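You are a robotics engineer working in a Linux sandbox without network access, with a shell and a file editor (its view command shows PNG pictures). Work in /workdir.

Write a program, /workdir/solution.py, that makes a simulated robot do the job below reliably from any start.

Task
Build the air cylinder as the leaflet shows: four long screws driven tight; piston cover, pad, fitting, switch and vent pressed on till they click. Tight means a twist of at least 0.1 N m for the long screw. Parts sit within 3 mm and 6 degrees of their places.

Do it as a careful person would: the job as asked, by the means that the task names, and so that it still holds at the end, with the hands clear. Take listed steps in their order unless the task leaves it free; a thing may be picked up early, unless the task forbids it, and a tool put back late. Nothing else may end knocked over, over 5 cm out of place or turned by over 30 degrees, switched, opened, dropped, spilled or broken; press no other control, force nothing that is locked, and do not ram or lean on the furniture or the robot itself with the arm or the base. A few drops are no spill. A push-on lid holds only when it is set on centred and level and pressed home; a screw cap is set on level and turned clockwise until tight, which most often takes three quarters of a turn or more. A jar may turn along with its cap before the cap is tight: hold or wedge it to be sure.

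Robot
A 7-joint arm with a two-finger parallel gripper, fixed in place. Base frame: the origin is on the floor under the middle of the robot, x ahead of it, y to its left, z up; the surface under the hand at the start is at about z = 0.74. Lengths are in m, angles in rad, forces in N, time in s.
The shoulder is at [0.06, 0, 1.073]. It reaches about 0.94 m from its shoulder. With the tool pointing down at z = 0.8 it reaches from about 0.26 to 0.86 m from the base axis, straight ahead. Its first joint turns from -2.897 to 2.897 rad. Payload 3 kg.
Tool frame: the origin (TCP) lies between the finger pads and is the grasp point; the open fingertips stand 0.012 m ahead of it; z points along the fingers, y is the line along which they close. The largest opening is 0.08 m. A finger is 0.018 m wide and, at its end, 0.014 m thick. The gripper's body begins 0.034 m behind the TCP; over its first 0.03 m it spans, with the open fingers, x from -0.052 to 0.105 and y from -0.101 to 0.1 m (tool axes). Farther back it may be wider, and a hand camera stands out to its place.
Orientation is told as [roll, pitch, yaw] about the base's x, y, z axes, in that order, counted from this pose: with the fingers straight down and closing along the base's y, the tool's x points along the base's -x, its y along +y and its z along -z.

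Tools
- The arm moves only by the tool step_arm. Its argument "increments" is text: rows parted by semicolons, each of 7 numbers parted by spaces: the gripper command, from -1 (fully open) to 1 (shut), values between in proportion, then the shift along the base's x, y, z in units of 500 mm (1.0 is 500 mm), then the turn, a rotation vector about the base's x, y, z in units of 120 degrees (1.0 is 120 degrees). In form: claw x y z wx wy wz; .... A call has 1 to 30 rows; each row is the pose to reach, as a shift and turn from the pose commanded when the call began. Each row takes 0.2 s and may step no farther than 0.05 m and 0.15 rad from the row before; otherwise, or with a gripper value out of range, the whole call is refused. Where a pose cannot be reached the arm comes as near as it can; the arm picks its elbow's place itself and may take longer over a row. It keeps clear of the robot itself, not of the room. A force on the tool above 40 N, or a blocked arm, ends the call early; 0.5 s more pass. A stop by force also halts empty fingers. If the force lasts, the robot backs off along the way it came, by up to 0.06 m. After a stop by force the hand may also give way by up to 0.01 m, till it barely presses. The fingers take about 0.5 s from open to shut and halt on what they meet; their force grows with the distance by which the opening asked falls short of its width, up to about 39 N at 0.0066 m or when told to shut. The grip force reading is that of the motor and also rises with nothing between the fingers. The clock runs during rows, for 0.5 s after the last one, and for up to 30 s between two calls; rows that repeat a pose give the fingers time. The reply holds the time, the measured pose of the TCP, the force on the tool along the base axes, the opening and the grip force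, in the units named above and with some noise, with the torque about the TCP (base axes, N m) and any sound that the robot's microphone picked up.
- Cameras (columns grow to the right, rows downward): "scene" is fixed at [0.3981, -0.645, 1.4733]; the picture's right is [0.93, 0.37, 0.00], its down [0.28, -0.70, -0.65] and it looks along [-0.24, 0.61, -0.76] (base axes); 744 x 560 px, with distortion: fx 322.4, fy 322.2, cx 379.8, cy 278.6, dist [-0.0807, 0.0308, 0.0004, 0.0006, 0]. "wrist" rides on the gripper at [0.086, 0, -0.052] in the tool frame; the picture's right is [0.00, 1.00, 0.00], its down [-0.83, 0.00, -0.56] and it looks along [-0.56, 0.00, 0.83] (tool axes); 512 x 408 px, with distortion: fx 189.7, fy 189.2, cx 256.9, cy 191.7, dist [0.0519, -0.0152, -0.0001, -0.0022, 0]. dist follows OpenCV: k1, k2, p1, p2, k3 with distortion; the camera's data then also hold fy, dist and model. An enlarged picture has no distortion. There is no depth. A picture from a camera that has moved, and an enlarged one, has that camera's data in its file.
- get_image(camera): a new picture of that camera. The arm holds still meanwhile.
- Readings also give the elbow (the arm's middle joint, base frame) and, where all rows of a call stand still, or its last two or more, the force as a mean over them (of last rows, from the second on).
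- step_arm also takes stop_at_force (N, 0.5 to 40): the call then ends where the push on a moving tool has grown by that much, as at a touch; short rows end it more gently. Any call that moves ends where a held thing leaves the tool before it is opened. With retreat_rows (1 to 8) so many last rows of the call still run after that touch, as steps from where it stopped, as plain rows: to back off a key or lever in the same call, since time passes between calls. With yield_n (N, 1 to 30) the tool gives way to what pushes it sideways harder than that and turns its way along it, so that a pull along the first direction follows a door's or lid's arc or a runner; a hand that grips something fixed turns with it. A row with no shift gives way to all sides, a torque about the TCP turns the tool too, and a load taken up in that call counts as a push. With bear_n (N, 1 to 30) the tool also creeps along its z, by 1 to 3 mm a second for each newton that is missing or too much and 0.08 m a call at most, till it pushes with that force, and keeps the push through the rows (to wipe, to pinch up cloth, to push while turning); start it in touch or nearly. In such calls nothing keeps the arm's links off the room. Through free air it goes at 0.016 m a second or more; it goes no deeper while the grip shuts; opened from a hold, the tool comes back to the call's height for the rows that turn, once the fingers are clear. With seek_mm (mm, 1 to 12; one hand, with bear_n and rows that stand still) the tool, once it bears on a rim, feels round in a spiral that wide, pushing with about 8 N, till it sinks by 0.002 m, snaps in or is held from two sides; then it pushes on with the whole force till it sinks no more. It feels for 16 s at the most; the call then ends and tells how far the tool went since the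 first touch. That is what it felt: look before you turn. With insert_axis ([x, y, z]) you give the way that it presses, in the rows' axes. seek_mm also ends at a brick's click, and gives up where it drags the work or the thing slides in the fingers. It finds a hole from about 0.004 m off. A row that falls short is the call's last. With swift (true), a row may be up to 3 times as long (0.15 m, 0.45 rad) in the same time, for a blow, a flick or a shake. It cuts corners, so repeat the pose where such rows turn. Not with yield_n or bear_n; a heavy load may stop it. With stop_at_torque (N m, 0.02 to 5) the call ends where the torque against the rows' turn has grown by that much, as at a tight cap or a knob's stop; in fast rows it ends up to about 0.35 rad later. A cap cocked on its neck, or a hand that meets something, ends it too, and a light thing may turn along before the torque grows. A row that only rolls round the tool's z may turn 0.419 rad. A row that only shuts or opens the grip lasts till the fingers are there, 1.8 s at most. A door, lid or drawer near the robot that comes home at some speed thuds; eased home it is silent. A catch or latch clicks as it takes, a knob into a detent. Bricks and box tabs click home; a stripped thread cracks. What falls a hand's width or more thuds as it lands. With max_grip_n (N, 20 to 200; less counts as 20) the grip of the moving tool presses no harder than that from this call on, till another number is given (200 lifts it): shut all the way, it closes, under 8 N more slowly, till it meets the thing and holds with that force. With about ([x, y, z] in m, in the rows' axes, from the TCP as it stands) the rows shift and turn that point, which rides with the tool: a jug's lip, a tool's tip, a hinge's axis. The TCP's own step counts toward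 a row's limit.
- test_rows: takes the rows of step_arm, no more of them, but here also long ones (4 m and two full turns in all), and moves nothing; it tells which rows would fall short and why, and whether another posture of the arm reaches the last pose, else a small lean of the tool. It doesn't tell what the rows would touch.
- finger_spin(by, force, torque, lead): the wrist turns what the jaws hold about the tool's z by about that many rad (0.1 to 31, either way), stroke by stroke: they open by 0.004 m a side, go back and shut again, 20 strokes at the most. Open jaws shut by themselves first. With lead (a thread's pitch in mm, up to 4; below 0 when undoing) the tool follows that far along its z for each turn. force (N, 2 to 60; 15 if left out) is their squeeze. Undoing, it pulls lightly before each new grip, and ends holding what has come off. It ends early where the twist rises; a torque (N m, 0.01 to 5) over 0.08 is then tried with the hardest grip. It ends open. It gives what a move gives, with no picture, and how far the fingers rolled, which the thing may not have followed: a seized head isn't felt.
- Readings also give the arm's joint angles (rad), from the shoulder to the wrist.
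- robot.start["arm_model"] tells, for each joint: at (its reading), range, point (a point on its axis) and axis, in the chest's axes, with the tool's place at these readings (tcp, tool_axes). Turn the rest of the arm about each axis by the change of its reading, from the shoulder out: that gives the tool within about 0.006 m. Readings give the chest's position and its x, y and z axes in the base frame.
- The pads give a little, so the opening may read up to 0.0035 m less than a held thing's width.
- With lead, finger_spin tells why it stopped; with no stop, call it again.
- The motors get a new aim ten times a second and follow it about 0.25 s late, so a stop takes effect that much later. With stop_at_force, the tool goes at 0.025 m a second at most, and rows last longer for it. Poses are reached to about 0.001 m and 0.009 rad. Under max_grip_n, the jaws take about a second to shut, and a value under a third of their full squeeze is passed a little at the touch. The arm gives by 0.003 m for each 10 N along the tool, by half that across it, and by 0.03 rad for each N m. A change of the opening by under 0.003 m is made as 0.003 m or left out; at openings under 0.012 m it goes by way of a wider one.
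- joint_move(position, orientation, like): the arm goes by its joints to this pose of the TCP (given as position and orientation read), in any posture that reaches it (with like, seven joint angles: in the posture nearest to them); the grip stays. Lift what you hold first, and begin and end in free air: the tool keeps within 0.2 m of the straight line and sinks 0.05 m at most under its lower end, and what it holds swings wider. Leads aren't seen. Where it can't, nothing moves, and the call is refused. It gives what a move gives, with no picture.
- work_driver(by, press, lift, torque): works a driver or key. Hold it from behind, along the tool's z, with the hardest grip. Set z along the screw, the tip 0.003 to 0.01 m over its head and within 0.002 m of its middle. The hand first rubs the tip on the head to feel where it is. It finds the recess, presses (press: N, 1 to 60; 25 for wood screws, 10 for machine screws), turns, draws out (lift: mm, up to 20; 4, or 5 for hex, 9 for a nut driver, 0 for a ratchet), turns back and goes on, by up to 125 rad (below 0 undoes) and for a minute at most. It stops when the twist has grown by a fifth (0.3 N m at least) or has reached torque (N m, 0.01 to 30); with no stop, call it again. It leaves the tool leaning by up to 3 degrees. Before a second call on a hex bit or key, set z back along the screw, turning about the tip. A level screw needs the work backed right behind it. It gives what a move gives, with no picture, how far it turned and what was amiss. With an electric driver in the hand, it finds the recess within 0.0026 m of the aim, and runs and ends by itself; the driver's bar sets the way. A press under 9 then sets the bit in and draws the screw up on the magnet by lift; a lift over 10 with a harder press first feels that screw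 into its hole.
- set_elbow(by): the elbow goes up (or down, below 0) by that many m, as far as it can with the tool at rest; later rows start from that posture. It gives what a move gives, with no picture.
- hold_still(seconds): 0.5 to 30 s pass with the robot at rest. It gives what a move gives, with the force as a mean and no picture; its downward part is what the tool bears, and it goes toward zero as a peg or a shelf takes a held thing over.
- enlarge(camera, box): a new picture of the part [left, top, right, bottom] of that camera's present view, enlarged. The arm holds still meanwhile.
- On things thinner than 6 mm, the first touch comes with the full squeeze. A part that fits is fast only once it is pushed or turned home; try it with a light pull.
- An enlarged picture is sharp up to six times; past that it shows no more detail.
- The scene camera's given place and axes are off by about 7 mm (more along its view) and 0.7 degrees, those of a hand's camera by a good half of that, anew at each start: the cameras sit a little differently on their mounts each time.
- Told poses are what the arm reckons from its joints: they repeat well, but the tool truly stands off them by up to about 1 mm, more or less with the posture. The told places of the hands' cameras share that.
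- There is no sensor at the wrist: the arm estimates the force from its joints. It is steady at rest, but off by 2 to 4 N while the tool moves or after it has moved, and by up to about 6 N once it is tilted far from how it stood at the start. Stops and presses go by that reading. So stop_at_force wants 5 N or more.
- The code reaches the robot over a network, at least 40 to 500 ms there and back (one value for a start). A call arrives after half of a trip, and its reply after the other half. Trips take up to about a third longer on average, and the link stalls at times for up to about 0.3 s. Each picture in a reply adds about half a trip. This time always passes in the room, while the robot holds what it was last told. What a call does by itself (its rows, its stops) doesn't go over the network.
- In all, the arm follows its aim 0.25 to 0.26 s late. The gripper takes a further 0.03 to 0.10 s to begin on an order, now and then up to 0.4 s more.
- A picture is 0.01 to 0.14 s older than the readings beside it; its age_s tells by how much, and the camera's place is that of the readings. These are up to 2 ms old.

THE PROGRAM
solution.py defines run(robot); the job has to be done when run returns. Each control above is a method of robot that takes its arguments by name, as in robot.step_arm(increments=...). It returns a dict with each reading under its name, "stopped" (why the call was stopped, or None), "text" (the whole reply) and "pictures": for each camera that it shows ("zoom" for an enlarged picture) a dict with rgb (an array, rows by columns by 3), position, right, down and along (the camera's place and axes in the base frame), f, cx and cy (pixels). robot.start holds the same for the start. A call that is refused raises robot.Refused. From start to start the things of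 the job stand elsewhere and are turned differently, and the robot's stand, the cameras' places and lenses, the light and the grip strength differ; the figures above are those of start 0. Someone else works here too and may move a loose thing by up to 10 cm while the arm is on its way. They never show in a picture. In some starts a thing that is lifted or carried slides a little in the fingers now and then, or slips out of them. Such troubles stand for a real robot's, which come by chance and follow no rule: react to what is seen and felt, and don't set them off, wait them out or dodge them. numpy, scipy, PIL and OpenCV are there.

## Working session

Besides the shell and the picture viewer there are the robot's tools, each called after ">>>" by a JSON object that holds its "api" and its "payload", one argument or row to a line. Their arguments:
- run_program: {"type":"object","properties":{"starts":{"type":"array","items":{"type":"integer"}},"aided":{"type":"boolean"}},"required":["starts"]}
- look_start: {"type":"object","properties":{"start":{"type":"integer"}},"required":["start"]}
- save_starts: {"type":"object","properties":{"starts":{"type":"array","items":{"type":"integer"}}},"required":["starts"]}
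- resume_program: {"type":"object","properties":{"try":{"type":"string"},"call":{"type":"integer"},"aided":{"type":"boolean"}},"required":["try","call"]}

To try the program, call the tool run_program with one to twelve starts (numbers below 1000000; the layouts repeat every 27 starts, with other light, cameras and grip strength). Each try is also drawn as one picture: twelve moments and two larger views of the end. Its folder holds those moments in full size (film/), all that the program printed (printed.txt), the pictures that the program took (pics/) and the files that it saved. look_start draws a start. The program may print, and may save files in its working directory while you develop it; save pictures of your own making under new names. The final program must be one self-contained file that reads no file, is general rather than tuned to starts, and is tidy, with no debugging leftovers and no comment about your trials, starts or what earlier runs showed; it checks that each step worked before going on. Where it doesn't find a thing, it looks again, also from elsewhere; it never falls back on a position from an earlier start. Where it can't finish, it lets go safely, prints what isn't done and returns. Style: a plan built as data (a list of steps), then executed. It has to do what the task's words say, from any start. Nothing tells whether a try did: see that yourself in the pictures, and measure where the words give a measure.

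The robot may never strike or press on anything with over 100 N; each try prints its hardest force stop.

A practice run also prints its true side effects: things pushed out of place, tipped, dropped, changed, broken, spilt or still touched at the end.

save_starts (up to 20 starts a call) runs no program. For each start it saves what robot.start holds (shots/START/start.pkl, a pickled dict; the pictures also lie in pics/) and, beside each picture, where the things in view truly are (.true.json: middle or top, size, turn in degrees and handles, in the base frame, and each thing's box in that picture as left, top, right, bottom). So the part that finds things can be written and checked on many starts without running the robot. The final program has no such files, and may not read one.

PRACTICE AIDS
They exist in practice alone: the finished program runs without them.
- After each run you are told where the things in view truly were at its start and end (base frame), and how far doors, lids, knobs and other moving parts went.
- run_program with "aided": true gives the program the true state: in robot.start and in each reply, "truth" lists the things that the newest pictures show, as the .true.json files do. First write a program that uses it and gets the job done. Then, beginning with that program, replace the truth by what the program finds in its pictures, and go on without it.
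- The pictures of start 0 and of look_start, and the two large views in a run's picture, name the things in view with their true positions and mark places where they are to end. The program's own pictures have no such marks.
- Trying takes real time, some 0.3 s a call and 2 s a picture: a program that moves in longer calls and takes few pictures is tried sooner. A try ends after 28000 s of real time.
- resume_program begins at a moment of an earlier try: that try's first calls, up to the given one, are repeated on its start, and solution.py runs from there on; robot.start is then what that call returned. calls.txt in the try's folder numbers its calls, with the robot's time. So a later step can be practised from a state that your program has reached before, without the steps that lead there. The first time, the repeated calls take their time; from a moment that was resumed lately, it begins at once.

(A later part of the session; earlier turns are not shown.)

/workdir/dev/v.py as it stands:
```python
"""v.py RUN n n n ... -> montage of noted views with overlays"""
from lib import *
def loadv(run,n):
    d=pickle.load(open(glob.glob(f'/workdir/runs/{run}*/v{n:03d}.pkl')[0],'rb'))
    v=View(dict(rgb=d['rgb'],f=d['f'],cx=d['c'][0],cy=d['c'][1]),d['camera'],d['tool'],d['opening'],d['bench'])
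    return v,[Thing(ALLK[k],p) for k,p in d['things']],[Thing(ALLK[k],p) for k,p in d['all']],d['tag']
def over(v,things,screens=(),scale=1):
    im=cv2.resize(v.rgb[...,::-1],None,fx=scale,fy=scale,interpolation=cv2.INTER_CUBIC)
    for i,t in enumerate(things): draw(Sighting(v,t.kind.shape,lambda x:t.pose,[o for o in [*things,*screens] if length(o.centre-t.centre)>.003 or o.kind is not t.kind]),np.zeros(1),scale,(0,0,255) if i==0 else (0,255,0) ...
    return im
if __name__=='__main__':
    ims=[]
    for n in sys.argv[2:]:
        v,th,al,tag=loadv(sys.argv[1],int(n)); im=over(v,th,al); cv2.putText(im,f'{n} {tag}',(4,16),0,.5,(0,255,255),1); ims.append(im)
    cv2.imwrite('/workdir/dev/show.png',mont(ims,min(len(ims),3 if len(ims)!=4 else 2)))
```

```bash
cd /workdir; cat dev/lg.sh; grep -n "STATE 16" -A40 runs/034_start157/log.txt | cut -c1-260 | head -70; ls runs/034_start157 | head -30
```

```text
#!/bin/sh
grep -v '  confirm\|  found\| aim \|pressing\|rehearsed\|step_arm: stopped=stopped in row .*changed\|draw out\|STATE\| grip ' /workdir/runs/$1/log.txt | cut -c1-${2:-150}
230: 413.5 == STATE 16 call 263 real 892: put the front cap in its place
231- 413.5 rehearsed front cap cost=[0.71 1.59]
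232- 413.5 plan front cap cost=[0.71 1.59] fall=1.70 tilt=[-1.71 5.00]
233- 416.8   confirm front cap score=0.33 shift=[0.98 -0.97 -0.02]
234- 419.5   confirm front cap score=0.36 shift=[0.75 -0.11 0.44] #46
235- 423.9 grip front cap short=-0.15 opening=57.40 width=57.60
236- 427.4   holds fits=[0.39 0.37 0.39 0.38 0.28 0.36]
237- 427.4 aim support=0.39 moved=[-0.18 -0.22 3.62] turned=0.74 shift=[-0.76 -0.05 0.06] #47
238- 430.7    step_arm: stopped=None F=[-0.20 0.90 -2.10] heard=thud
239- 430.7   holds fits=[0.24 0.24 0.33 0.30 0.06 0.27]
240- 430.7 aim support=0.33 moved=[-3.15 -0.32 1.68] turned=4.26 shift=[-0.46 -0.41 -0.18] #48
241- 433.4 lowered short=0.12 fall=1.70 force=[-0.20 1.00 -2.60]
242- 436.0 locate front cap score=0.15 off=[0.00 0.00 0.00] lean=0.01 yaw=0.00 shift=[-0.35 -0.60 0.02] #49
243- 436.0 locate front cap score=0.15 off=[0.00 0.00 0.00] lean=0.01 yaw=0.00 shift=[-0.27 -0.55 0.16] #50
244- 441.7 touch height=-9.18 fall=0.00 force=[-0.30 1.60 0.70]
245- 443.2 TROUBLE the front cap has gone astray 
246- 447.3   found front cap score=0.41 at=[631.59 343.37 754.31]
247- 447.3 rehearsed front cap cost=[1.51 1.89]
248- 447.3 plan front cap cost=[1.51 1.89] fall=2.00 tilt=[21.78 25.00]
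249- 455.4   confirm front cap score=0.44 shift=[0.01 -1.40 0.00]
250- 457.1   confirm front cap score=0.52 shift=[-1.15 -0.02 1.99] #51
251- 461.5 grip front cap short=-0.10 opening=57.70 width=57.60
252- 471.1   holds fits=[0.43 0.41 0.40 0.42 0.26 0.31]
253- 471.1 aim support=0.43 moved=[-0.18 0.62 1.87] turned=0.38 shift=[0.00 0.00 0.00] #52
254- 473.9   holds fits=[0.45 0.46 0.41 0.42 0.35 0.35]
255- 473.9 aim support=0.46 moved=[-0.25 0.71 2.08] turned=0.61 shift=[-0.55 0.75 -0.06] #53
256- 476.4 lowered short=0.16 fall=2.00 force=[0.20 2.10 -1.70]
257- 479.1 locate front cap score=0.15 off=[0.00 0.00 0.00] lean=0.01 yaw=0.00 shift=[-1.03 1.55 0.12] #54
258- 479.1 locate front cap score=0.15 off=[0.00 0.00 0.00] lean=0.01 yaw=0.00 shift=[-0.34 0.98 0.06] #55
259- 490.8 touch height=-8.58 fall=0.00 force=[-0.20 0.60 0.60]
260- 492.2 TROUBLE the front cap has gone astray 
261- 497.0   found front cap score=0.50 at=[746.38 257.64 752.41]
262- 497.0 making room for front cap 
263- 497.0 Transfer front cap cost=2.45 opening=65.60 tilt=-15.26
264- 531.0   confirm bush score=0.44 shift=[0.40 1.70 -0.00]
265- 531.0   nearby vent here=0.09 there=0.51 shift=[-8.16 10.74 0.00]
266- 531.0   confirm vent score=0.51 shift=[-8.16 10.74 0.00]
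267- 531.0   confirm front cap score=0.51 shift=[-0.49 0.13 -0.06]
268- 534.4   confirm front cap score=0.44 shift=[-0.22 -0.83 0.09] #56
269- 539.5 grip front cap short=-0.61 opening=57.70 width=57.60
270- 553.5   confirm front cap score=0.44 shift=[0.78 -0.26 0.15]
calls.txt
film
film.png
log.txt
pics
printed.txt
replies.txt
solution.py
state01.pkl
state02.pkl
state03.pkl
state04.pkl
state05.pkl
state06.pkl
state07.pkl
state08.pkl
state09.pkl
state10.pkl
state11.pkl
state12.pkl
state13.pkl
state14.pkl
state15.pkl
state16.pkl
v001.pkl
v002.pkl
v003.pkl
v004.pkl
v005.pkl
v006.pkl
```

```bash
cd /workdir; cat dev/h.py; cat dev/vv.py; sed -n 255,285p runs/034_start157/replies.txt | cut -c1-330
```

```text
# ---------------------------------------------------------------- DEV HARNESS
import pickle, os, json, time, traceback
CFG = json.load(open('/workdir/dev/cfg.json'))
KINDS = {k.name: k for k in list(globals().values()) if isinstance(k, Kind)}
TIMES = {}; LOG = []; PICS = [0]; CLOCK = [0.0]; CALLS = [0]
def fmt(v):
    if isinstance(v, str) or v is None: return str(v)
    a = np.asarray(v, float)
    return '%.2f' % a if a.ndim == 0 else '[' + ' '.join('%.2f' % x for x in a.ravel()) + ']'
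def log(s):
    with open('log.txt', 'a') as f: f.write('%6.1f %s\n' % (CLOCK[0], s))
def NOTE(*a, view=None, things=(), quiet=False, **k):
    tag = ''
    if view is not None:
        PICS[0] += 1; tag = ' #%d' % PICS[0]
        pickle.dump(dict(rgb=view.rgb, f=view.f, c=view.centre + 0.5, camera=view.camera, tool=view.tool, hand=view.hand.kind.shape.solids[0].centre, bench=view.bench,
                         opening=JOB[0].arm.opening, things=[(t.kind.name, t.pose) for t in things], all=[(t.kind.name, t.pose) for t in JOB[0].pilot.things], tag=' '.join(map(str, a))), open('v%03d.pkl' % PICS[0], 'wb'))
    log(' '.join(map(str, a)) + ' ' + ' '.join(f'{n}={fmt(v)}' for n, v in k.items()) + tag)
JOB = [None]
class Tap:
    def __init__(s, robot, start): s.robot, s.start, s.Refused, s.last = robot, start, robot.Refused, robot.start
    def __getattr__(s, n):
        f = getattr(s.robot, n)
        def call(**k):
            t0 = time.time()
            try: r = f(**k); TIMES[n] = np.add(TIMES.get(n, 0), [1, time.time() - t0])
            except s.Refused as e:
                log(f'   REFUSED {n}: {e}'); raise
            CLOCK[0] = r.get('clock', CLOCK[0]); CALLS[0] += 1
            if 'position' in r: s.last = r
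            extra = [x for x in r if x not in ('clock', 'position', 'orientation', 'ft_force', 'moment', 'gripper_width', 'grip_force', 'joint angles', 'elbow', 'chest position', 'chest axes', 'stopped', 'text', 'pictures', 'truth', 'mean force') and not x.startswith(('joints allow', 'stopped in', 'stops so far'))]
            if r.get('stopped') or (extra and n != 'enlarge'): log(f'   {n}: stopped={str(r.get("stopped"))[:60]} F={fmt(r.get("ft_force", 0))} ' + ' '.join(f'{x}={r[x]}' for x in extra))
            with open('replies.txt', 'a') as g: g.write(f'--- {CALLS[0]} {n} ' + ' '.join(f'{a}={b}' for a, b in k.items() if a != 'increments') + '\n' + r.get('text', '') + '\n')
            return r
        return call
def pack(t): return (t.kind.name, t.pose)
def save_state(job, name, index):
    sv, cam = job.surveyor, job.surveyor.camera
    start = dict(job.arm.robot.start); load = None
    if job.pilot.load:
        k = job.hand.taken; g = k.grasp
        load = dict(load=pack(job.pilot.load), thing=pack(k.thing), grip=k.thing.kind.grips.index(g.grip), g=(g.tool, g.hold, g.cost), pick=vars(k.pick), place=vars(k.place))
    pickle.dump(dict(start=start, index=index, calls=CALLS[0], things=[pack(t) for t in sv.things], built=[sv.things.index(t) for t in sv.built], load=load, home=job.driver_home, outline=sv.outline,
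                     told_mount=cam.told_mount, error=cam.error, bench=cam.bench, offset=job.arm.offset, claw=job.arm.claw), open(f'state{index:02d}.pkl', 'wb'))
    log(f'== STATE {index} call {CALLS[0]} real {time.time() - T0:.0f}: {name}')
def load_state(robot, path):
    d = pickle.load(open(path, 'rb')); job = Job(Tap(robot, d['start'])); sv, cam = job.surveyor, job.surveyor.camera
    un = lambda a: Thing(KINDS[a[0]], a[1])
    sv.things.extend(un(a) for a in d['things']); sv.built.extend(sv.things[i] for i in d['built']); sv.fixture = sv.built[0]
    cam.told_mount, cam.error, cam.bench, job.arm.offset, job.arm.claw = d['told_mount'], d['error'], d['bench'], d['offset'], d['claw']
    job.driver_home = d.get('home')
    sv.outline = d['outline'] if 'outline' in d else apply(sv.fixture.pose, [[-.6,-.19,0],[.6,-.19,0],[.6,.41,0],[-.6,.41,0]])[:, :2].astype(np.float32)
    if d.get('load'):
        L = d['load']; job.pilot.load = un(L['load']); th = un(L['thing'])
        job.hand.taken = Transfer(th, Grasp(th.kind.grips[L['grip']], *L['g']), Stance(**L['pick']), Stance(**L['place'])); job.pilot.grip = job.hand.taken.grasp.grip
    CALLS[0] = d['calls']
    if 'position' in robot.start: job.arm.read(robot.start)
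    else: job.arm.read(job.arm.robot.hold_still(seconds=0.5))
    return job, d['index']
T0 = time.time()
def run(robot):
    try:
        if CFG.get('resume'):
            job, first = load_state(robot, CFG['resume']); first = CFG.get('first', first)
        else:
            job, first = Job(Tap(robot, robot.start)), 0
        JOB[0] = job
        if CFG.get('exec'): exec(open(CFG['exec']).read(), {**globals(), 'job': job})
        last = min(len(PLAN), CFG.get('until', 99))
        for index, step in list(enumerate(PLAN))[first:last]:
            if index: save_state(job, step, index)
            job.do(step)
            if not index: log('found: ' + ', '.join(t.kind.name for t in job.surveyor.things))
        save_state(job, 'end', max(first, last))
        job.finish()
    except Exception:
        log(traceback.format_exc()); print('EXC', traceback.format_exc()[-300:])
    print('real %.0f s' % (time.time() - T0), {k: v.round().tolist() for k, v in TIMES.items()}, 'cpu %.0f' % time.process_time())
"""vv.py run:n run:n ..."""
from v import *
ims=[]
for a in sys.argv[1:]:
    r,n=a.split(':'); v,th,al,tag=loadv(r,int(n)); im=over(v,th,al); cv2.putText(im,f'{a} {tag}',(4,16),0,.5,(0,255,255),1); ims.append(im)
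cv2.imwrite('/workdir/dev/show.png',mont(ims,min(len(ims),3 if len(ims)!=4 else 2)))
gripper_width: 0.0378
grip_force: 40.1
joint angles: [1.234, 0.974, 0.056, 1.318, -0.084, 0.937, -0.246]
elbow: [0.158, 0.2919, 1.182]
joints allow a turn about the tool's z of: [2.618, -3.665]
chest position: [0.0, 0.0001, 1.0728]
chest axes: [[1.0, 0.0, 0.0], [0.0, 1.0, 0.0], [0.0, 0.0, 1.0]]
--- 33 step_arm stop_at_force=8
clock: 75.4
position: [0.2746, 0.6882, 0.7544]
orientation: [0.003, 0.087, 1.576]
ft_force: [-1.5, 0.6, 0.4]
moment: [0.02, -0.09, 0.14]
gripper_width: 0.0378
grip_force: 40.6
joint angles: [1.232, 1.023, 0.056, 1.293, -0.089, 0.913, -0.255]
elbow: [0.1601, 0.296, 1.167]
joints allow a turn about the tool's z of: [2.618, -3.665]
chest position: [0.0, 0.0001, 1.0728]
chest axes: [[1.0, 0.0, 0.0], [0.0, 1.0, 0.0], [0.0, 0.0, 1.0]]
--- 34 step_arm 
clock: 76.3
position: [0.2743, 0.6886, 0.7545]
orientation: [0.0, 0.09, 1.574]
ft_force: [-0.7, 1.6, -0.4]
mean force: [-0.9, 1.19, -0.26]
moment: [-0.11, 0.04, 0.04]
gripper_width: 0.0459
grip_force: 0.0
joint angles: [1.236, 1.025, 0.054, 1.29, -0.093, 0.916, -0.25]
elbow: [0.159, 0.297, 1.1669]
```

```bash
cd /workdir; export OMP_NUM_THREADS=1 OPENBLAS_NUM_THREADS=1; sed -n 214,230p runs/034_start157/log.txt | cut -c1-220; awk '/^--- 26[0-9] |^--- 27[0-9] /{p=1} /^--- 280 /{p=0} p' runs/034_start157/replies.txt | grep -v 'elbow\|chest\|joints allow\|joint angles' | tr '\n' ' ' | sed 's/--- /\n/g' | cut -c1-260; cd dev; python3 vv.py 034_start157:45 034_start157:46 034_start157:47 034_start157:48
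```

```text
 387.6 lowered short=-0.35 fall=29.29 force=[-0.90 1.40 1.10]
 390.3 locate bumper score=0.39 off=[-0.38 -0.00 1.34] lean=1.20 yaw=0.00 shift=[-0.12 -0.71 -0.98] #41
 390.3 == STATE 15 call 246 real 854: put the barrel in its place
 390.3 rehearsed barrel cost=[0.01 1.40]
 390.3 plan barrel cost=[0.01 1.40] fall=26.39 tilt=[-5.00 -5.00]
 393.6   confirm bush score=0.45 shift=[0.25 -0.53 0.01]
 393.6   confirm vent score=0.40 shift=[0.14 -0.45 -0.01]
 393.6   confirm barrel score=0.44 shift=[0.02 -0.57 0.03]
 395.2   confirm barrel score=0.36 shift=[-0.57 -0.32 -0.03] #42
 399.5 grip barrel short=-0.16 opening=47.00 width=48.00
 403.7   holds fits=[0.76 0.74 0.72 0.69 0.67 0.62]
 403.7 aim support=0.76 moved=[-0.20 0.11 0.04] turned=0.14 shift=[-0.73 -0.53 -0.46] #43
 408.0   holds fits=[0.73 0.71 0.69 0.66 0.64 0.60]
 408.0 aim support=0.73 moved=[-0.18 0.06 0.09] turned=0.10 shift=[-0.22 -0.40 -0.16] #44
 410.8 lowered short=-0.01 fall=26.39 force=[0.40 1.10 -1.00]
 413.5 locate barrel score=0.62 off=[0.16 -0.33 1.05] lean=0.03 yaw=0.00 shift=[-0.34 -0.54 -0.22] #45
 413.5 == STATE 16 call 263 real 892: put the front cap in its place

260 step_arm stop_at_force=8 clock: 410.8 position: [0.5747, 0.2502, 0.9045] orientation: [-0.002, -0.087, 0.527] ft_force: [0.4, 1.1, -1.0] moment: [-0.07, 0.16, 0.12] gripper_width: 0.047 grip_force: 40.3 
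261 step_arm  clock: 412.1 position: [0.5747, 0.2502, 0.9046] orientation: [-0.002, -0.087, 0.527] ft_force: [0.6, 1.2, -0.7] mean force: [0.76, 1.07, -0.76] moment: [-0.08, 0.13, 0.06] gripper_width: 0.0549 grip_force: 0.0 
262 step_arm  clock: 413.5 position: [0.5746, 0.2505, 0.9657] orientation: [-0.002, -0.087, 0.527] ft_force: [-0.5, 0.1, -1.0] moment: [0.11, -0.01, 0.06] gripper_width: 0.0549 grip_force: 0.0 
263 enlarge camera=wrist box=[170, 93, 338, 227] 3.08 times; it has an f, cx and cy of its own 
264 joint_move position=[0.5828968019178788, 0.11747055251663936, 0.9538500732756934] orientation=[0.03871879578702947, -0.029837973837939957, 0.5765738137141481] like=[0.1966693488983821, 0.11501332000478383, 0.014300383093226766, 2.254990073365492, 0.0656056
265 enlarge camera=wrist box=[115, 14, 362, 211] 2.12 times; it has an f, cx and cy of its own 
266 step_arm  clock: 419.5 position: [0.5838, 0.1168, 0.8118] orientation: [0.033, -0.028, 0.576] ft_force: [0.0, 1.9, -0.2] moment: [-0.17, 0.15, 0.01] gripper_width: 0.07 grip_force: 0.1 
267 enlarge camera=wrist box=[156, 128, 347, 280] 2.71 times; it has an f, cx and cy of its own 
268 step_arm  clock: 420.9 position: [0.5834, 0.1181, 0.793] orientation: [0.033, -0.028, 0.585] ft_force: [-0.1, 1.0, 0.8] moment: [-0.01, 0.14, 0.13] gripper_width: 0.07 grip_force: 0.0 
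269 step_arm stop_at_force=8 clock: 422.4 position: [0.5844, 0.1168, 0.7721] orientation: [0.045, -0.032, 0.585] ft_force: [-1.2, 2.5, -0.1] moment: [-0.18, -0.04, 0.19] gripper_width: 0.07 grip_force: 0.0 
270 step_arm  clock: 423.9 position: [0.5844, 0.1167, 0.7723] orientation: [0.043, -0.031, 0.585] ft_force: [-1.1, 2.3, -0.3] mean force: [-1.12, 2.35, -0.19] moment: [-0.15, -0.02, 0.22] gripper_width: 0.0574 grip_force: 40.3 
271 step_arm  clock: 426.1 position: [0.5846, 0.1169, 0.9706] orientation: [0.045, -0.029, 0.585] ft_force: [0.2, 0.4, -3.1] moment: [-0.01, 0.1, 0.03] gripper_width: 0.0574 grip_force: 39.8 
272 joint_move position=[0.5880012065738027, 0.26256417981179186, 0.9830868117072672] orientation=[0.00012630844115130158, 0.08722944455415949, 0.7874853883011466] like=[0.4728500182542874, 0.2588520598887396, -0.004698324267057836, 1.9447211368408326, -0.0305
273 enlarge camera=wrist box=[99, 119, 410, 367] 1.69 times; it has an f, cx and cy of its own 
274 step_arm  clock: 430.7 position: [0.5869, 0.2637, 0.9161] orientation: [0.002, 0.1, 0.788] ft_force: [-0.2, 0.9, -2.1] moment: [-0.11, 0.0, 0.1] gripper_width: 0.0577 grip_force: 40.4 heard: thud 
275 enlarge camera=wrist box=[118, 143, 389, 359] 1.93 times; it has an f, cx and cy of its own 
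276 step_arm  clock: 432.2 position: [0.5865, 0.2614, 0.9127] orientation: [0.009, 0.162, 0.789] ft_force: [0.1, 1.4, -1.3] moment: [-0.12, 0.11, 0.14] gripper_width: 0.0577 grip_force: 40.0 
277 step_arm stop_at_force=8 clock: 433.4 position: [0.5852, 0.262, 0.9021] orientation: [-0.002, 0.16, 0.787] ft_force: [-0.2, 1.0, -2.6] moment: [-0.13, 0.05, 0.09] gripper_width: 0.0577 grip_force: 40.4 
278 step_arm  clock: 434.7 position: [0.5854, 0.2621, 0.9023] orientation: [0.0, 0.16, 0.787] ft_force: [-0.5, 0.8, 0.1] mean force: [-0.38, 0.83, -0.31] moment: [-0.08, 0.03, 0.06] gripper_width: 0.0647 grip_force: 0.1 
279 step_arm  clock: 436.0 position: [0.5847, 0.2624, 0.9653] orientation: [0.0, 0.16, 0.787] ft_force: [-0.2, 0.0, -1.3] moment: [0.09, 0.15, 0.08] gripper_width: 0.0647 grip_force: 0.1 
```

View /workdir/dev/show.png

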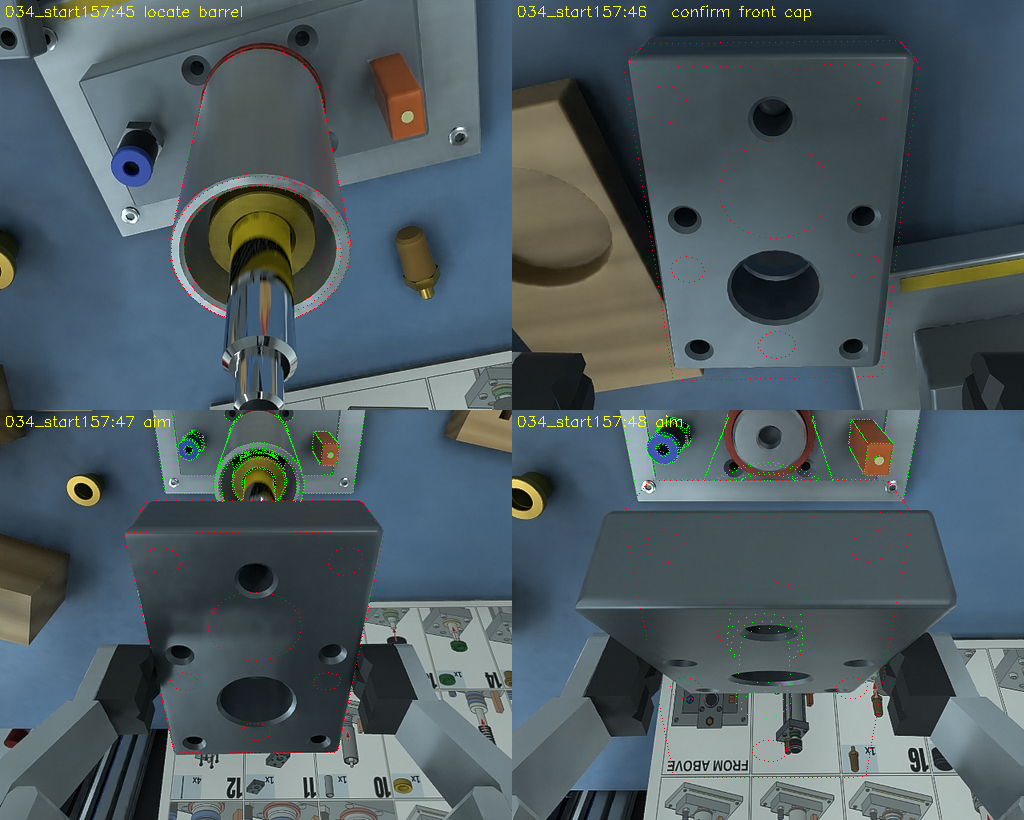

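```bash
cd /workdir; cat dev/src/40_sight.py dev/src/45_finding.py
```

```text
# ---------------------------------------------------------------- pictures

# Mean and spread of each paint, as colours_of gives them, less the colour of the bench.
PAINTS = {
    "bench": ((0.0, 0.0, -0.1), (0.04, 0.04, 0.55)),
    "wood": ((0.38, -0.5, 0.0), (0.07, 0.11, 0.55)),
    "paper": ((0.19, -0.2, 0.25), (0.05, 0.06, 0.5)),
    "grey": ((0.13, -0.13, -0.05), (0.045, 0.045, 0.5)),
    "steel": ((0.16, -0.15, 0.05), (0.06, 0.06, 0.5)),
    "white": ((0.18, -0.19, 0.4), (0.05, 0.05, 0.3)),
    "black": ((0.11, -0.09, -1.05), (0.1, 0.1, 0.38)),
    "blue": ((-0.2, 0.32, -0.25), (0.14, 0.11, 0.4)),
    "brown": ((0.28, -0.18, -0.45), (0.08, 0.07, 0.3)),
    "yellow": ((0.3, -0.85, 0.15), (0.1, 0.25, 0.4)),
    "brass": ((0.31, -0.65, -0.05), (0.1, 0.26, 0.6)),
    "ochre": ((0.39, -0.56, -0.4), (0.1, 0.22, 0.3)),
    "green": ((-0.3, -0.45, -0.1), (0.14, 0.18, 0.4)),
    "red": ((0.85, -0.38, -0.5), (0.25, 0.14, 0.5)),
    "scarlet": ((1.13, -0.25, -0.7), (0.17, 0.08, 0.5)),
    "lemon": ((0.44, -1.4, 0.0), (0.1, 0.3, 0.5)),
    "orange": ((0.68, -0.62, -0.2), (0.18, 0.15, 0.4)),
}
DULL_PAINTS = ("grey", "steel", "white", "black")       # the room beyond the bench has these too


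def colours_of(rgb):
    """Redness, blueness and brightness, as logarithms."""
    r, g, b = cv2.split(np.log(cv2.GaussianBlur(rgb.astype(np.float32), (0, 0), 0.7) + 8))
    return np.dstack([r - g, b - g, g])


def bench_colour(rgb):
    colours = colours_of(rgb)
    blue = colours[..., 1] - colours[..., 0]
    return np.median(colours[blue > np.percentile(blue, 85) - 0.12], 0)


class View:
    """An undistorted wrist picture, with the poses of the camera that took it and of the tool."""

    def __init__(self, picture, camera, tool, opening, bench):
        self.rgb = np.asarray(picture["rgb"])
        self.f, self.centre = picture["f"], np.array([picture["cx"], picture["cy"]]) - 0.5
        self.size = np.array(self.rgb.shape[1::-1])
        self.camera, self.tool, self.bench = camera, tool, bench
        self.hand = Thing(hand_kind(round(opening / MM)), tool)
        self.tones = np.log(self.rgb.astype(np.float32) + 16)
        self.ridge_maps, self.paint_maps = {}, {}

    def project(self, points):
        """Pixels of points in the camera's frame."""
        return self.centre + self.f * points[..., :2] / np.maximum(points[..., 2:], 1e-3)

    def pixels(self, points):
        return self.project(apply(inverse(self.camera), points))

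    def within(self, pixels, margin=0):
        return ((pixels >= margin) & (pixels <= self.size - 1 - margin)).all(-1)

    def shows(self, points, screens=()):
        """Which points are in the picture and not behind the hand or the screening things."""
        seen = self.within(self.pixels(points), 4)
        for thing in [self.hand, *screens]:
            seen[seen] = ~thing.hides(points[seen], self.camera[:3, 3])
        return seen

    @cached_property
    def clear(self):
        """1 where the hand leaves the picture free, else 0."""
        grid = np.stack(np.meshgrid(*(np.arange(0, n, 4) for n in self.size)), -1)
        rays = np.dstack([(grid - self.centre) / self.f, np.ones(grid.shape[:2])]).reshape(-1, 3)
        hidden = self.hand.hides(apply(self.camera, rays), self.camera[:3, 3]).reshape(grid.shape[:2])
        return cv2.resize(cv2.erode(1 - hidden.astype(np.float32), np.ones((3, 3))), tuple(self.size))

    def beside(self, things):
        """The same view, in which what the things account for counts as not seen."""
        view = copy(self)
        view.clear = self.clear.copy()
        for thing in things:
            points = apply(inverse(self.camera), thing.skin)
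            for paint in np.unique(thing.kind.shape.paints):
                pixels = self.project(points[(thing.kind.shape.paints == paint) & (points[:, 2] > 0.02)])
                if self.within(pixels).any():
                    outline = cv2.fillConvexPoly(0 * self.clear, cv2.convexHull(pixels.round().astype(np.int32)), 1)
                    matching = np.minimum(1, 2 * self.likeness(paint)) * cv2.dilate(outline, np.ones((3, 3)))
                    view.clear *= 1 - cv2.dilate(matching, np.ones((3, 3)))
        return view

    def likeness(self, paint):
        """How like a paint each pixel is, from 0 to 1."""
        if paint not in self.paint_maps:
            mean, spread = np.array(PAINTS[paint], np.float32)
            unlike = (((colours_of(self.rgb) - self.bench - mean) / spread) ** 2).sum(2)
            self.paint_maps[paint] = (1 / (1 + (unlike / 4) ** 2)).astype(np.float32)
        return self.paint_maps[paint]

    def ridges(self, blur):
        """Edge strength (0 to 1) as a vector at twice the angle of the edge's normal."""
        if blur not in self.ridge_maps:
            soft = cv2.GaussianBlur(self.tones, (0, 0), max(1.0, blur / 2))
            gx, gy = (cv2.Sobel(soft, cv2.CV_32F, 1 - k, k, scale=max(1.0, blur / 2) / 8) for k in (0, 1))
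            xx, yy, xy = (gx * gx).mean(2), (gy * gy).mean(2), (gx * gy).mean(2)
            floor = max(0.02 ** 2, 6 * float(np.median(xx + yy)))
            ridge = np.dstack([xx - yy, 2 * xy]) / (xx + yy + floor)[..., None]
            self.ridge_maps[blur] = cv2.GaussianBlur(ridge, (0, 0), blur / 2)
        return self.ridge_maps[blur]


def sample(image, pixels):
    """The image's values at an array of pixels, whose last axis is (column, row)."""
    return cv2.remap(image, pixels.astype(np.float32), None, cv2.INTER_LINEAR, borderMode=cv2.BORDER_REPLICATE)


@dataclass
class Sighting:
    """A shape in a view: place(x) is its pose for the unknowns x; screens are things that may hide it."""
    view: View
    shape: Shape
    place: object
    screens: list = field(default_factory=list)

    def edges(self, x, count):
        """Visible edge points: their pixels, normals and motion with the unknowns."""
        t, view = self.place(x), self.view
        eye = apply(inverse(t), view.camera[:3, 3])
        step = max(self.shape.radius / count, 2.5 * length(eye - self.shape.centre) / view.f)
        points, ways = self.shape.edges(eye, step)
        seen = view.shows(apply(t, points), self.screens)
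        points, ways = points[seen], ways[seen]
        pixels = view.pixels(apply(t, points))
        along = unit(view.pixels(apply(t, points + ways * 1e-4)) - pixels)
        motion = np.stack([(view.pixels(apply(self.place(x + 1e-5 * d), points)) - pixels) / 1e-5
                           for d in np.eye(len(x))], -1)
        return pixels, along[:, ::-1] * [1, -1], motion


def search_edges(sightings, x, spread, rng):
    """The unknowns near x at which most model edges lie on picture edges: a
    random search that narrows down, on ever sharper pictures."""
    edges = [s.edges(x, 10) for s in sightings]
    motion = np.concatenate([m for _, _, m in edges]) * spread
    if len(motion) < 10:
        return x
    reach = np.sqrt((motion ** 2).sum((1, 2)).mean())
    tries = rng.normal(size=(1500, len(x)))
    scatter = np.minimum(1, 1 / (np.sqrt((motion ** 2).sum(1).mean(0)) + 1e-9))
    for blur in [b for b in (12, 8, 5, 3, 2) if b <= max(reach / 3, 2)][-4:] + [2]:
        score = np.zeros(len(tries))
        for sighting, (pixels, normal, moves) in zip(sightings, edges):
            if len(pixels):
                ridge = sample(sighting.view.ridges(blur), pixels + np.tensordot(tries * spread, moves, (1, 2)))
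                double = np.stack([normal[:, 0] ** 2 - normal[:, 1] ** 2, 2 * normal[:, 0] * normal[:, 1]], 1)
                score += ridge.reshape(len(tries), -1) @ double.ravel()
        score = score / len(motion) - 0.004 * (tries ** 2).sum(1)
        best = tries[np.argsort(-score)[:40]]
        jitter = rng.normal(size=(600, len(x))) * np.minimum(0.6, scatter * blur * 0.6)
        tries = np.vstack([best, best[(rng.random(600) ** 2 * 40).astype(int)] + jitter])
    return x + best[0] * spread


def nearest_edges(view, pixels, normal, width):
    """For each point: how far along its normal the likeliest picture edge lies, and its weight."""
    steps = np.arange(-np.ceil(2.5 * width) - 2, np.ceil(2.5 * width) + 2.1, 0.5)
    across = pixels[:, None] + steps[:, None] * normal[:, None]
    along = normal[:, None, ::-1] * [1, -1]
    profile = sum(sample(view.tones, across + k * along) for k in (-1.5, -0.5, 0.5, 1.5)) / 4
    slope = np.sqrt(((profile[:, 3:] - profile[:, :-3]) ** 2).mean(2)) / 1.5
    slope = (slope[:, 1:] + slope[:, :-1]) / 2
    before, here, after = slope[:, :-2], slope[:, 1:-1], slope[:, 2:]
    offset = steps[3:-3] + 0.25 * (before - after) / np.minimum(before - 2 * here + after, -1e-9)
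    strength = np.where((here > before) & (here >= after), here ** 2 / (here ** 2 + 0.025 ** 2), 0)
    pick = (np.arange(len(pixels)), (strength * np.exp(-0.5 * (offset / width) ** 2)).argmax(1))
    return np.where(strength[pick] > 0, offset[pick], 0), strength[pick]


def fit_edges(sightings, spread):
    """Finds the unknowns (0 +- spread) that lay the shapes' edges on the pictures'.
    Returns them with the share of the edges in view, at first or at last, that the pictures bear out."""
    spread = np.asarray(spread, float)
    x, support = np.zeros(len(spread)), 0.0
    expected = sum(len(sighting.edges(x, 25)[0]) for sighting in sightings)
    x = search_edges(sightings, x, spread, np.random.default_rng(0))
    for width in (2.5, 2.0, 1.5, 1.2, 1.0):
        rows, offsets, weights = [], [], []
        for sighting in sightings:
            pixels, normal, motion = sighting.edges(x, 25)
            if len(pixels):
                offset, weight = nearest_edges(sighting.view, pixels, normal, width)
                rows.append((motion * normal[..., None]).sum(1) * spread)
                offsets.append(offset)
                weights.append(weight)
        if not rows:
            return x, 0.0
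        rows, offsets, weights = np.vstack(rows), np.concatenate(offsets), np.concatenate(weights)
        step = np.zeros(len(x))
        for _ in range(4):
            trust = weights / (1 + ((offsets - rows @ step) / width) ** 2) ** 2
            gain = rows.T * trust * 0.1
            step = np.linalg.solve(gain @ rows + np.eye(len(x)), gain @ offsets - x / spread)
        x = x + step * spread
        support = float(trust.sum() / (max(len(trust), expected) + 8))
    return x, support


def measure(thing, views, spread, screens=(), frame=None):
    """The thing where the views show it, and the share of its edges that they bear out. The spread is that of
    its shift along and turn about a frame's axes (the base's, at its centre), and maybe of its squash along y."""
    frame = pose(thing.centre) if frame is None else frame
    fits = []
    for spin in spins_of(thing.kind.phases):
        def place(x, within=inverse(frame) @ thing.pose @ spin):
            return frame @ pose(x[:3], turn(x[3:6])) @ np.diag([1, 1 - sum(x[6:]), 1, 1]) @ within

        x, support = fit_edges([Sighting(view, thing.kind.shape, place, in_line(screens, thing, view))
                                for view in views], spread)
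        fits.append((Thing(thing.kind, place(x[:6])), support))
    return max(fits, key=lambda fit: fit[1])


def in_line(things, target, view):
    """Those of the things that may stand between a view's camera and the target."""
    way = unit(target.centre - view.camera[:3, 3])
    return [thing for thing in things if length(np.cross(thing.centre - target.centre, way))
            < thing.kind.shape.radius + target.kind.shape.radius + 10 * MM]



# ---------------------------------------------------------------- finding things by their paints

@lru_cache
def probes(kind):
    """Points on a kind's skin, by paint, and points just off it, where its paints should not show."""
    shape, rng = kind.shape, np.random.default_rng(0)
    gap, count = 6 * MM + 0.015 * shape.radius, int(120 + 2e4 * shape.radius ** 2)
    on = {str(paint): rng.permutation(shape.skin[shape.paints == paint])[:count] for paint in np.unique(shape.paints)}
    corners = np.vstack([shape.edges(shape.centre + way, 2 * MM)[0] for way in [*np.eye(3), *-np.eye(3)]])
    around = corners[rng.integers(len(corners), size=4000)] + gap * unit(rng.normal(size=(4000, 3)))
    return on, around[shape.distance(around) > 0.7 * gap][:count + 150]


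def paint_score(on, around, weights=None):
    """High only where each paint shows on the thing and none of them around it."""
    return np.sqrt(np.exp(np.average(np.log(np.array(on) + 0.03), 0, weights)) * np.maximum(1 - around, 0))


class PaintTest:
    """Tells how well the colours in some views bear out poses near that of a thing."""

    def __init__(self, thing, views, screens):
        on, around = probes(thing.kind)
        self.groups = [([paint], []) for paint in on] + [(list(on), [])]
        for view in views:
            eye, near = view.camera[:3, 3], in_line(screens, thing, view)
            for (_, group), points in zip(self.groups, [*on.values(), around]):
                far = apply(thing.pose, points)
                if points is around:
                    far = eye + (far - eye) * (eye[2] - BENCH_Z) / np.maximum(eye[2] - far[:, 2:], 0.02)
                seen = ~thing.hides(far, eye) & view.shows(far, near)
                if seen.any():
                    group.append((view, points[seen]))

    def scores(self, poses):
        means = []
        for paints, group in self.groups:
            total, count = np.zeros(len(poses)), 8
            for view, points in group:
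                seen = inverse(view.camera) @ np.array(poses)
                pixels = view.project(points @ seen[:, :3, :3].transpose(0, 2, 1) + seen[:, None, :3, 3])
                weight = sample(view.clear, pixels)
                total += (weight * np.max([sample(view.likeness(paint), pixels) for paint in paints], 0)).sum(1)
                count = count + 0.7 * weight.sum(1) + 0.3 * len(points)
            means.append(total / count)
        weights = [min(20, 0.1 + sum(len(points) for _, points in group)) for _, group in self.groups[:-1]]
        return paint_score(means[:-1], means[-1], weights)


def slide_to_fit(thing, views, screens):
    """The thing slid and turned on the bench till its paints fit best."""
    rng, radius = np.random.default_rng(0), thing.kind.shape.radius
    scale = 2 * MM + 0.12 * radius
    while scale > 0.7 * MM:
        moves = rng.normal(size=(120, 6)) * scale * np.array([1, 1, 0, 0, 0, 1 / radius])
        poses = [thing.pose] + [nudged(thing.pose, move, thing.centre) for move in moves]
        thing = Thing(thing.kind, poses[PaintTest(thing, views, screens).scores(poses).argmax()])
        scale *= 0.65
    return thing


class Sweep:
    """The paints in some views, laid on level grids about a pose on the bench."""
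    CELL, LEVEL = 2.5 * MM, 6 * MM

    def __init__(self, views, middle, reach, known=(), fallen=()):
        self.views, self.known, self.fallen, self.layers = [view.beside(known) for view in views], known, fallen, {}
        self.count = np.ceil(2 * np.array(reach) / self.CELL).astype(int)
        self.corner = middle @ pose([-reach[0], -reach[1], 0])

    def homography(self, view, level):
        """From the cells of a grid to the pixels of a view."""
        t = inverse(view.camera) @ shifted(self.corner, UP * level * self.LEVEL)
        lens = np.array([[view.f, 0, view.centre[0]], [0, view.f, view.centre[1]], [0, 0, 1]])
        return lens @ (t[:3, [0, 1, 3]] * [self.CELL, self.CELL, 1])

    def layer(self, paint, level):
        """The mean likeness to a paint over the views; for paint None, how many views there are."""
        if (paint, level) not in self.layers:
            total = 0
            for k, view in enumerate(self.views):
                image = view.clear * (view.likeness(paint) if paint else 1)
                total = total + cv2.warpPerspective(image * self.backdrops[k] if paint in DULL_PAINTS else image,
                                                    self.homography(view, level), tuple(self.count),
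                                                    flags=cv2.INTER_LINEAR | cv2.WARP_INVERSE_MAP)
            self.layers[paint, level] = (total + 0.01) / (self.layer(None, level) + 0.1) if paint else total
        return self.layers[paint, level]

    @cached_property
    def backdrops(self):
        """For each view: 0 where it looks past the bench, else 1."""
        return [cv2.warpPerspective(self.bench, self.homography(view, 0), tuple(view.size),
                                    borderMode=cv2.BORDER_REPLICATE) for view in self.views]

    @cached_property
    def bare(self):
        """The contours of the stretches of bare bench."""
        blue = cv2.morphologyEx((self.layer("bench", 0) > 0.4).astype(np.uint8), cv2.MORPH_OPEN, np.ones((5, 5)))
        contours = cv2.findContours(blue, cv2.RETR_EXTERNAL, cv2.CHAIN_APPROX_SIMPLE)[0]
        return [contour for contour in contours if cv2.contourArea(contour) > 0.002 / self.CELL ** 2]

    @cached_property
    def bench(self):
        """1 on the grid within the bench's outline, except under the leaflet; else 0."""
        within = np.zeros(self.count[::-1], np.uint8)
        if self.bare:
            cv2.fillConvexPoly(within, cv2.convexHull(np.vstack(self.bare)), 1)
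        for thing in self.known:
            if thing.kind is LEAFLET:
                within[self.footprint(thing.skin) > 0] = 0
        return within

    def footprint(self, points):
        """1 on the grid within the outline of some points, else 0."""
        cells = (apply(inverse(self.corner), points)[:, :2] / self.CELL).astype(np.int32)
        return cv2.fillConvexPoly(np.zeros(self.count[::-1], np.uint8), cv2.convexHull(cells), 1)

    def outline(self):
        """The corners of the bench's largest bare stretch, in the base frame."""
        cells = cv2.convexHull(max(self.bare, key=cv2.contourArea))[:, 0]
        return apply(self.corner, np.c_[cells, np.zeros(len(cells))] * self.CELL)

    def on_bench(self, point):
        column, row = np.clip(apply(inverse(self.corner), point)[:2] / self.CELL, 0, self.count - 1).astype(int)
        return cv2.dilate(self.bench, np.ones((5, 5)))[row, column] > 0

    def mean_over(self, paints, points, stride):
        """For each place on the grid: the paints' mean likeness at points that are counted from it."""
        nx, ny = self.count
        total = np.zeros((ny, nx), np.float32)[::stride, ::stride].copy()
        for x, y, level in np.round(points / [self.CELL, self.CELL, self.LEVEL]).astype(int):
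            for paint in paints:
                part = self.layer(paint, level)[max(y, y % stride)::stride, max(x, x % stride)::stride]
                room = total[max(0, -(y // stride)):, max(0, -(x // stride)):]
                rows, columns = np.minimum(part.shape, room.shape)
                room[:rows, :columns] += part[:rows, :columns]
        return total / max(len(points), 1)

    def ledges(self):
        """The level tops of the known things, each as its height above the bench and its cells on the grid."""
        for thing in self.known:
            for block in thing.kind.shape.solids:
                if isinstance(block, Block) and thing.upright and block.half[:2].min() > 0.022:
                    corners = apply(thing.pose, block.centre + block.half * list(product((-1, 1), (-1, 1), [1])))
                    cells = self.footprint(corners)
                    if cells.any():
                        yield corners[:, 2].mean() - BENCH_Z, cells

    def guesses(self, kind):
        """The places where a thing of a kind may be, by its paints alone; the likeliest first."""
        on, around = probes(kind)
        rests, floors, peaks = list(kind.rests), [(0.0, self.bench)], []
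        if kind in self.fallen:
            rests += kind.tumbles
            floors += self.ledges()
        for rest, (floor, cells) in product(rests, floors):
            rest = shifted(rest, UP * floor - flat(apply(rest, kind.shape.centre)))
            ground = apply(rest, around)
            ground = ground[(ground[:, 2] > floor) & ~Thing(kind, rest).hides(ground - UP, UP * 9)]
            groups = [([paint], apply(rest, points[:60 // len(on)])) for paint, points in on.items()]
            groups.append((list(on), ground[:30]))
            extent = np.linalg.norm(apply(rest, kind.shape.skin)[:, :2], axis=1).max()
            stride = max(1, round(extent / 12 / self.CELL))
            margin = 1 + 2 * int(max(0, extent - 0.1) / self.CELL)
            within = cv2.erode(cells, np.ones((margin, margin)))[::stride, ::stride]
            folds = kind.folds if abs(rest[2, 2]) > 0.9 else 1
            for yaw in np.arange(0, 2 * np.pi / folds, np.clip(8 * MM / extent, 0.1, 0.3)) if folds else [0]:
                spin = pose(rot=turn(UP * yaw))
                means = [self.mean_over(paints, apply(spin, points), stride) for paints, points in groups]
                score = paint_score(means[:-1], means[-1]) * within
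                tops = (score >= cv2.dilate(score, np.ones((7, 7)))) & (score > 0.35)
                peaks += [(score[row, column], np.array([column, row, 0]) * stride * self.CELL, spin @ rest)
                          for row, column in np.argwhere(tops)]
        peaks.sort(key=lambda peak: -peak[0])
        return (Thing(kind, self.corner @ shifted(rest, place)) for _, place, rest in peaks[:1500])

    def spots(self, kinds, count):
        """Where on the bench the paints of the kinds show most, apart from the known things."""
        paints = {paint for kind in kinds for paint in probes(kind)[0]}
        showing = np.max([self.layer(paint, 1) for paint in paints], 0) * cv2.erode(self.bench, np.ones((7, 7)))
        showing = cv2.GaussianBlur(showing, (0, 0), 2.5)
        for _ in range(count):
            _, most, _, cell = cv2.minMaxLoc(showing)
            if most > 0.2:
                yield apply(self.corner, np.r_[cell, 0] * self.CELL)
            cv2.circle(showing, cell, int(0.07 / self.CELL), 0, -1)


def alike(a, b):
    """Whether two poses of a thing lie so near that fitting leads from one to the other."""
    across, _, along = (a.pose[:3, :3] * b.pose[:3, :3]).sum(0)
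    return (length(a.centre - b.centre) < 6 * MM + 0.5 * a.kind.shape.radius
            and (abs(along) if a.kind.flips else along) > 0.8 and [1, across, abs(across)][a.kind.folds] > 0.8)


def clash(a, b):
    """Whether two things would take up the same room."""
    if length(a.centre - b.centre) > a.kind.shape.radius + b.kind.shape.radius:
        return False
    a, b = sorted([a, b], key=lambda thing: thing.kind.shape.radius)
    return (b.distance(a.skin[::3]) < 0).mean() > (0.5 if b.kind is SCREW_RACK and a.kind is SCREW else 0.3)


def fillings(rack):
    """The things that belong to a piece of furniture, for each way round that it may stand."""
    return [[Thing(kind, rack.pose @ spin @ place) for kind, place in FURNITURE.get(rack.kind, [])]
            for spin in spins_of(rack.kind.folds)]


def resting_spread(kind, shift):
    return [shift, shift, kind.rise, kind.lean, kind.lean, min(0.15, 1.5 * shift / kind.shape.radius)]


def verified(thing, views, spread, screens):
    """A thing measured in some views, though not sunk into the bench, with a score for how well
    edges and paints bear it out: (score, thing)."""
    thing, support = measure(thing, views, spread, screens)
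    score = support * PaintTest(thing, views, screens).scores([thing.pose])[0]
    return score, Thing(thing.kind, shifted(thing.pose, UP * max(0.0, BENCH_Z - thing.skin[:, 2].min())))


def findings(kind, sweep, count=3):
    """The likeliest places of things of a kind beside the known ones, each as (score, thing)."""
    guesses, known, count = [], sweep.known, count + len(kind.tumbles) * (kind in sweep.fallen)
    racked = [thing for rack in known for filling in fillings(rack) for thing in filling if thing.kind is kind]
    for guess in [*racked, *sweep.guesses(kind)]:
        if not any(alike(guess, other) for other in guesses) and not any(clash(guess, other) for other in known):
            guesses.append(guess)
            if len(guesses) == 3 * count + len(racked):
                break
    slid = []
    for guess in guesses:
        views = [view for view in sweep.views if view.shows(guess.skin[::7]).mean() > 0.15]
        guess = slide_to_fit(guess, views, known)
        if views and sweep.on_bench(guess.centre):
            slid.append((PaintTest(guess, views, known).scores([guess.pose])[0], guess, views))
    found = []
    for _, guess, views in sorted(slid, key=lambda entry: -entry[0])[:count]:
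        score, thing = verified(guess, views, resting_spread(kind, 2.5 * MM), known)
        found.append((score * (0.9 if thing.tumbled else 1), thing))
    return sorted(found, key=lambda finding: -finding[0])


def identify(kinds, views, middle, reach, known, fallen, least):
    """The things of the listed kinds that the views show beside the known ones, within a reach
    of a pose. Where two kinds fit the same spot, the better fit takes it."""
    wanted, found = list(kinds), []
    for _ in range(2):
        sweep = Sweep(views, middle, reach, known + found, fallen)
        options = [finding for kind in dict.fromkeys(wanted)
                   for finding in findings(kind, sweep, 2 + wanted.count(kind))]
        for score, thing in sorted(options, key=lambda option: -option[0]):
            if score > least and thing.kind in wanted and not any(clash(thing, other) for other in known + found):
                wanted.remove(thing.kind)
                found.append(thing)
                NOTE("  found", thing.kind.name, score=score, at=thing.centre / MM)
    return found


def contents(rack, views):
    """The things that belong to a piece of furniture, the way round that fits the views."""
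    return max(fillings(rack),
               key=lambda things: sum(PaintTest(thing, views, [rack]).scores([thing.pose])[0] for thing in things))
```

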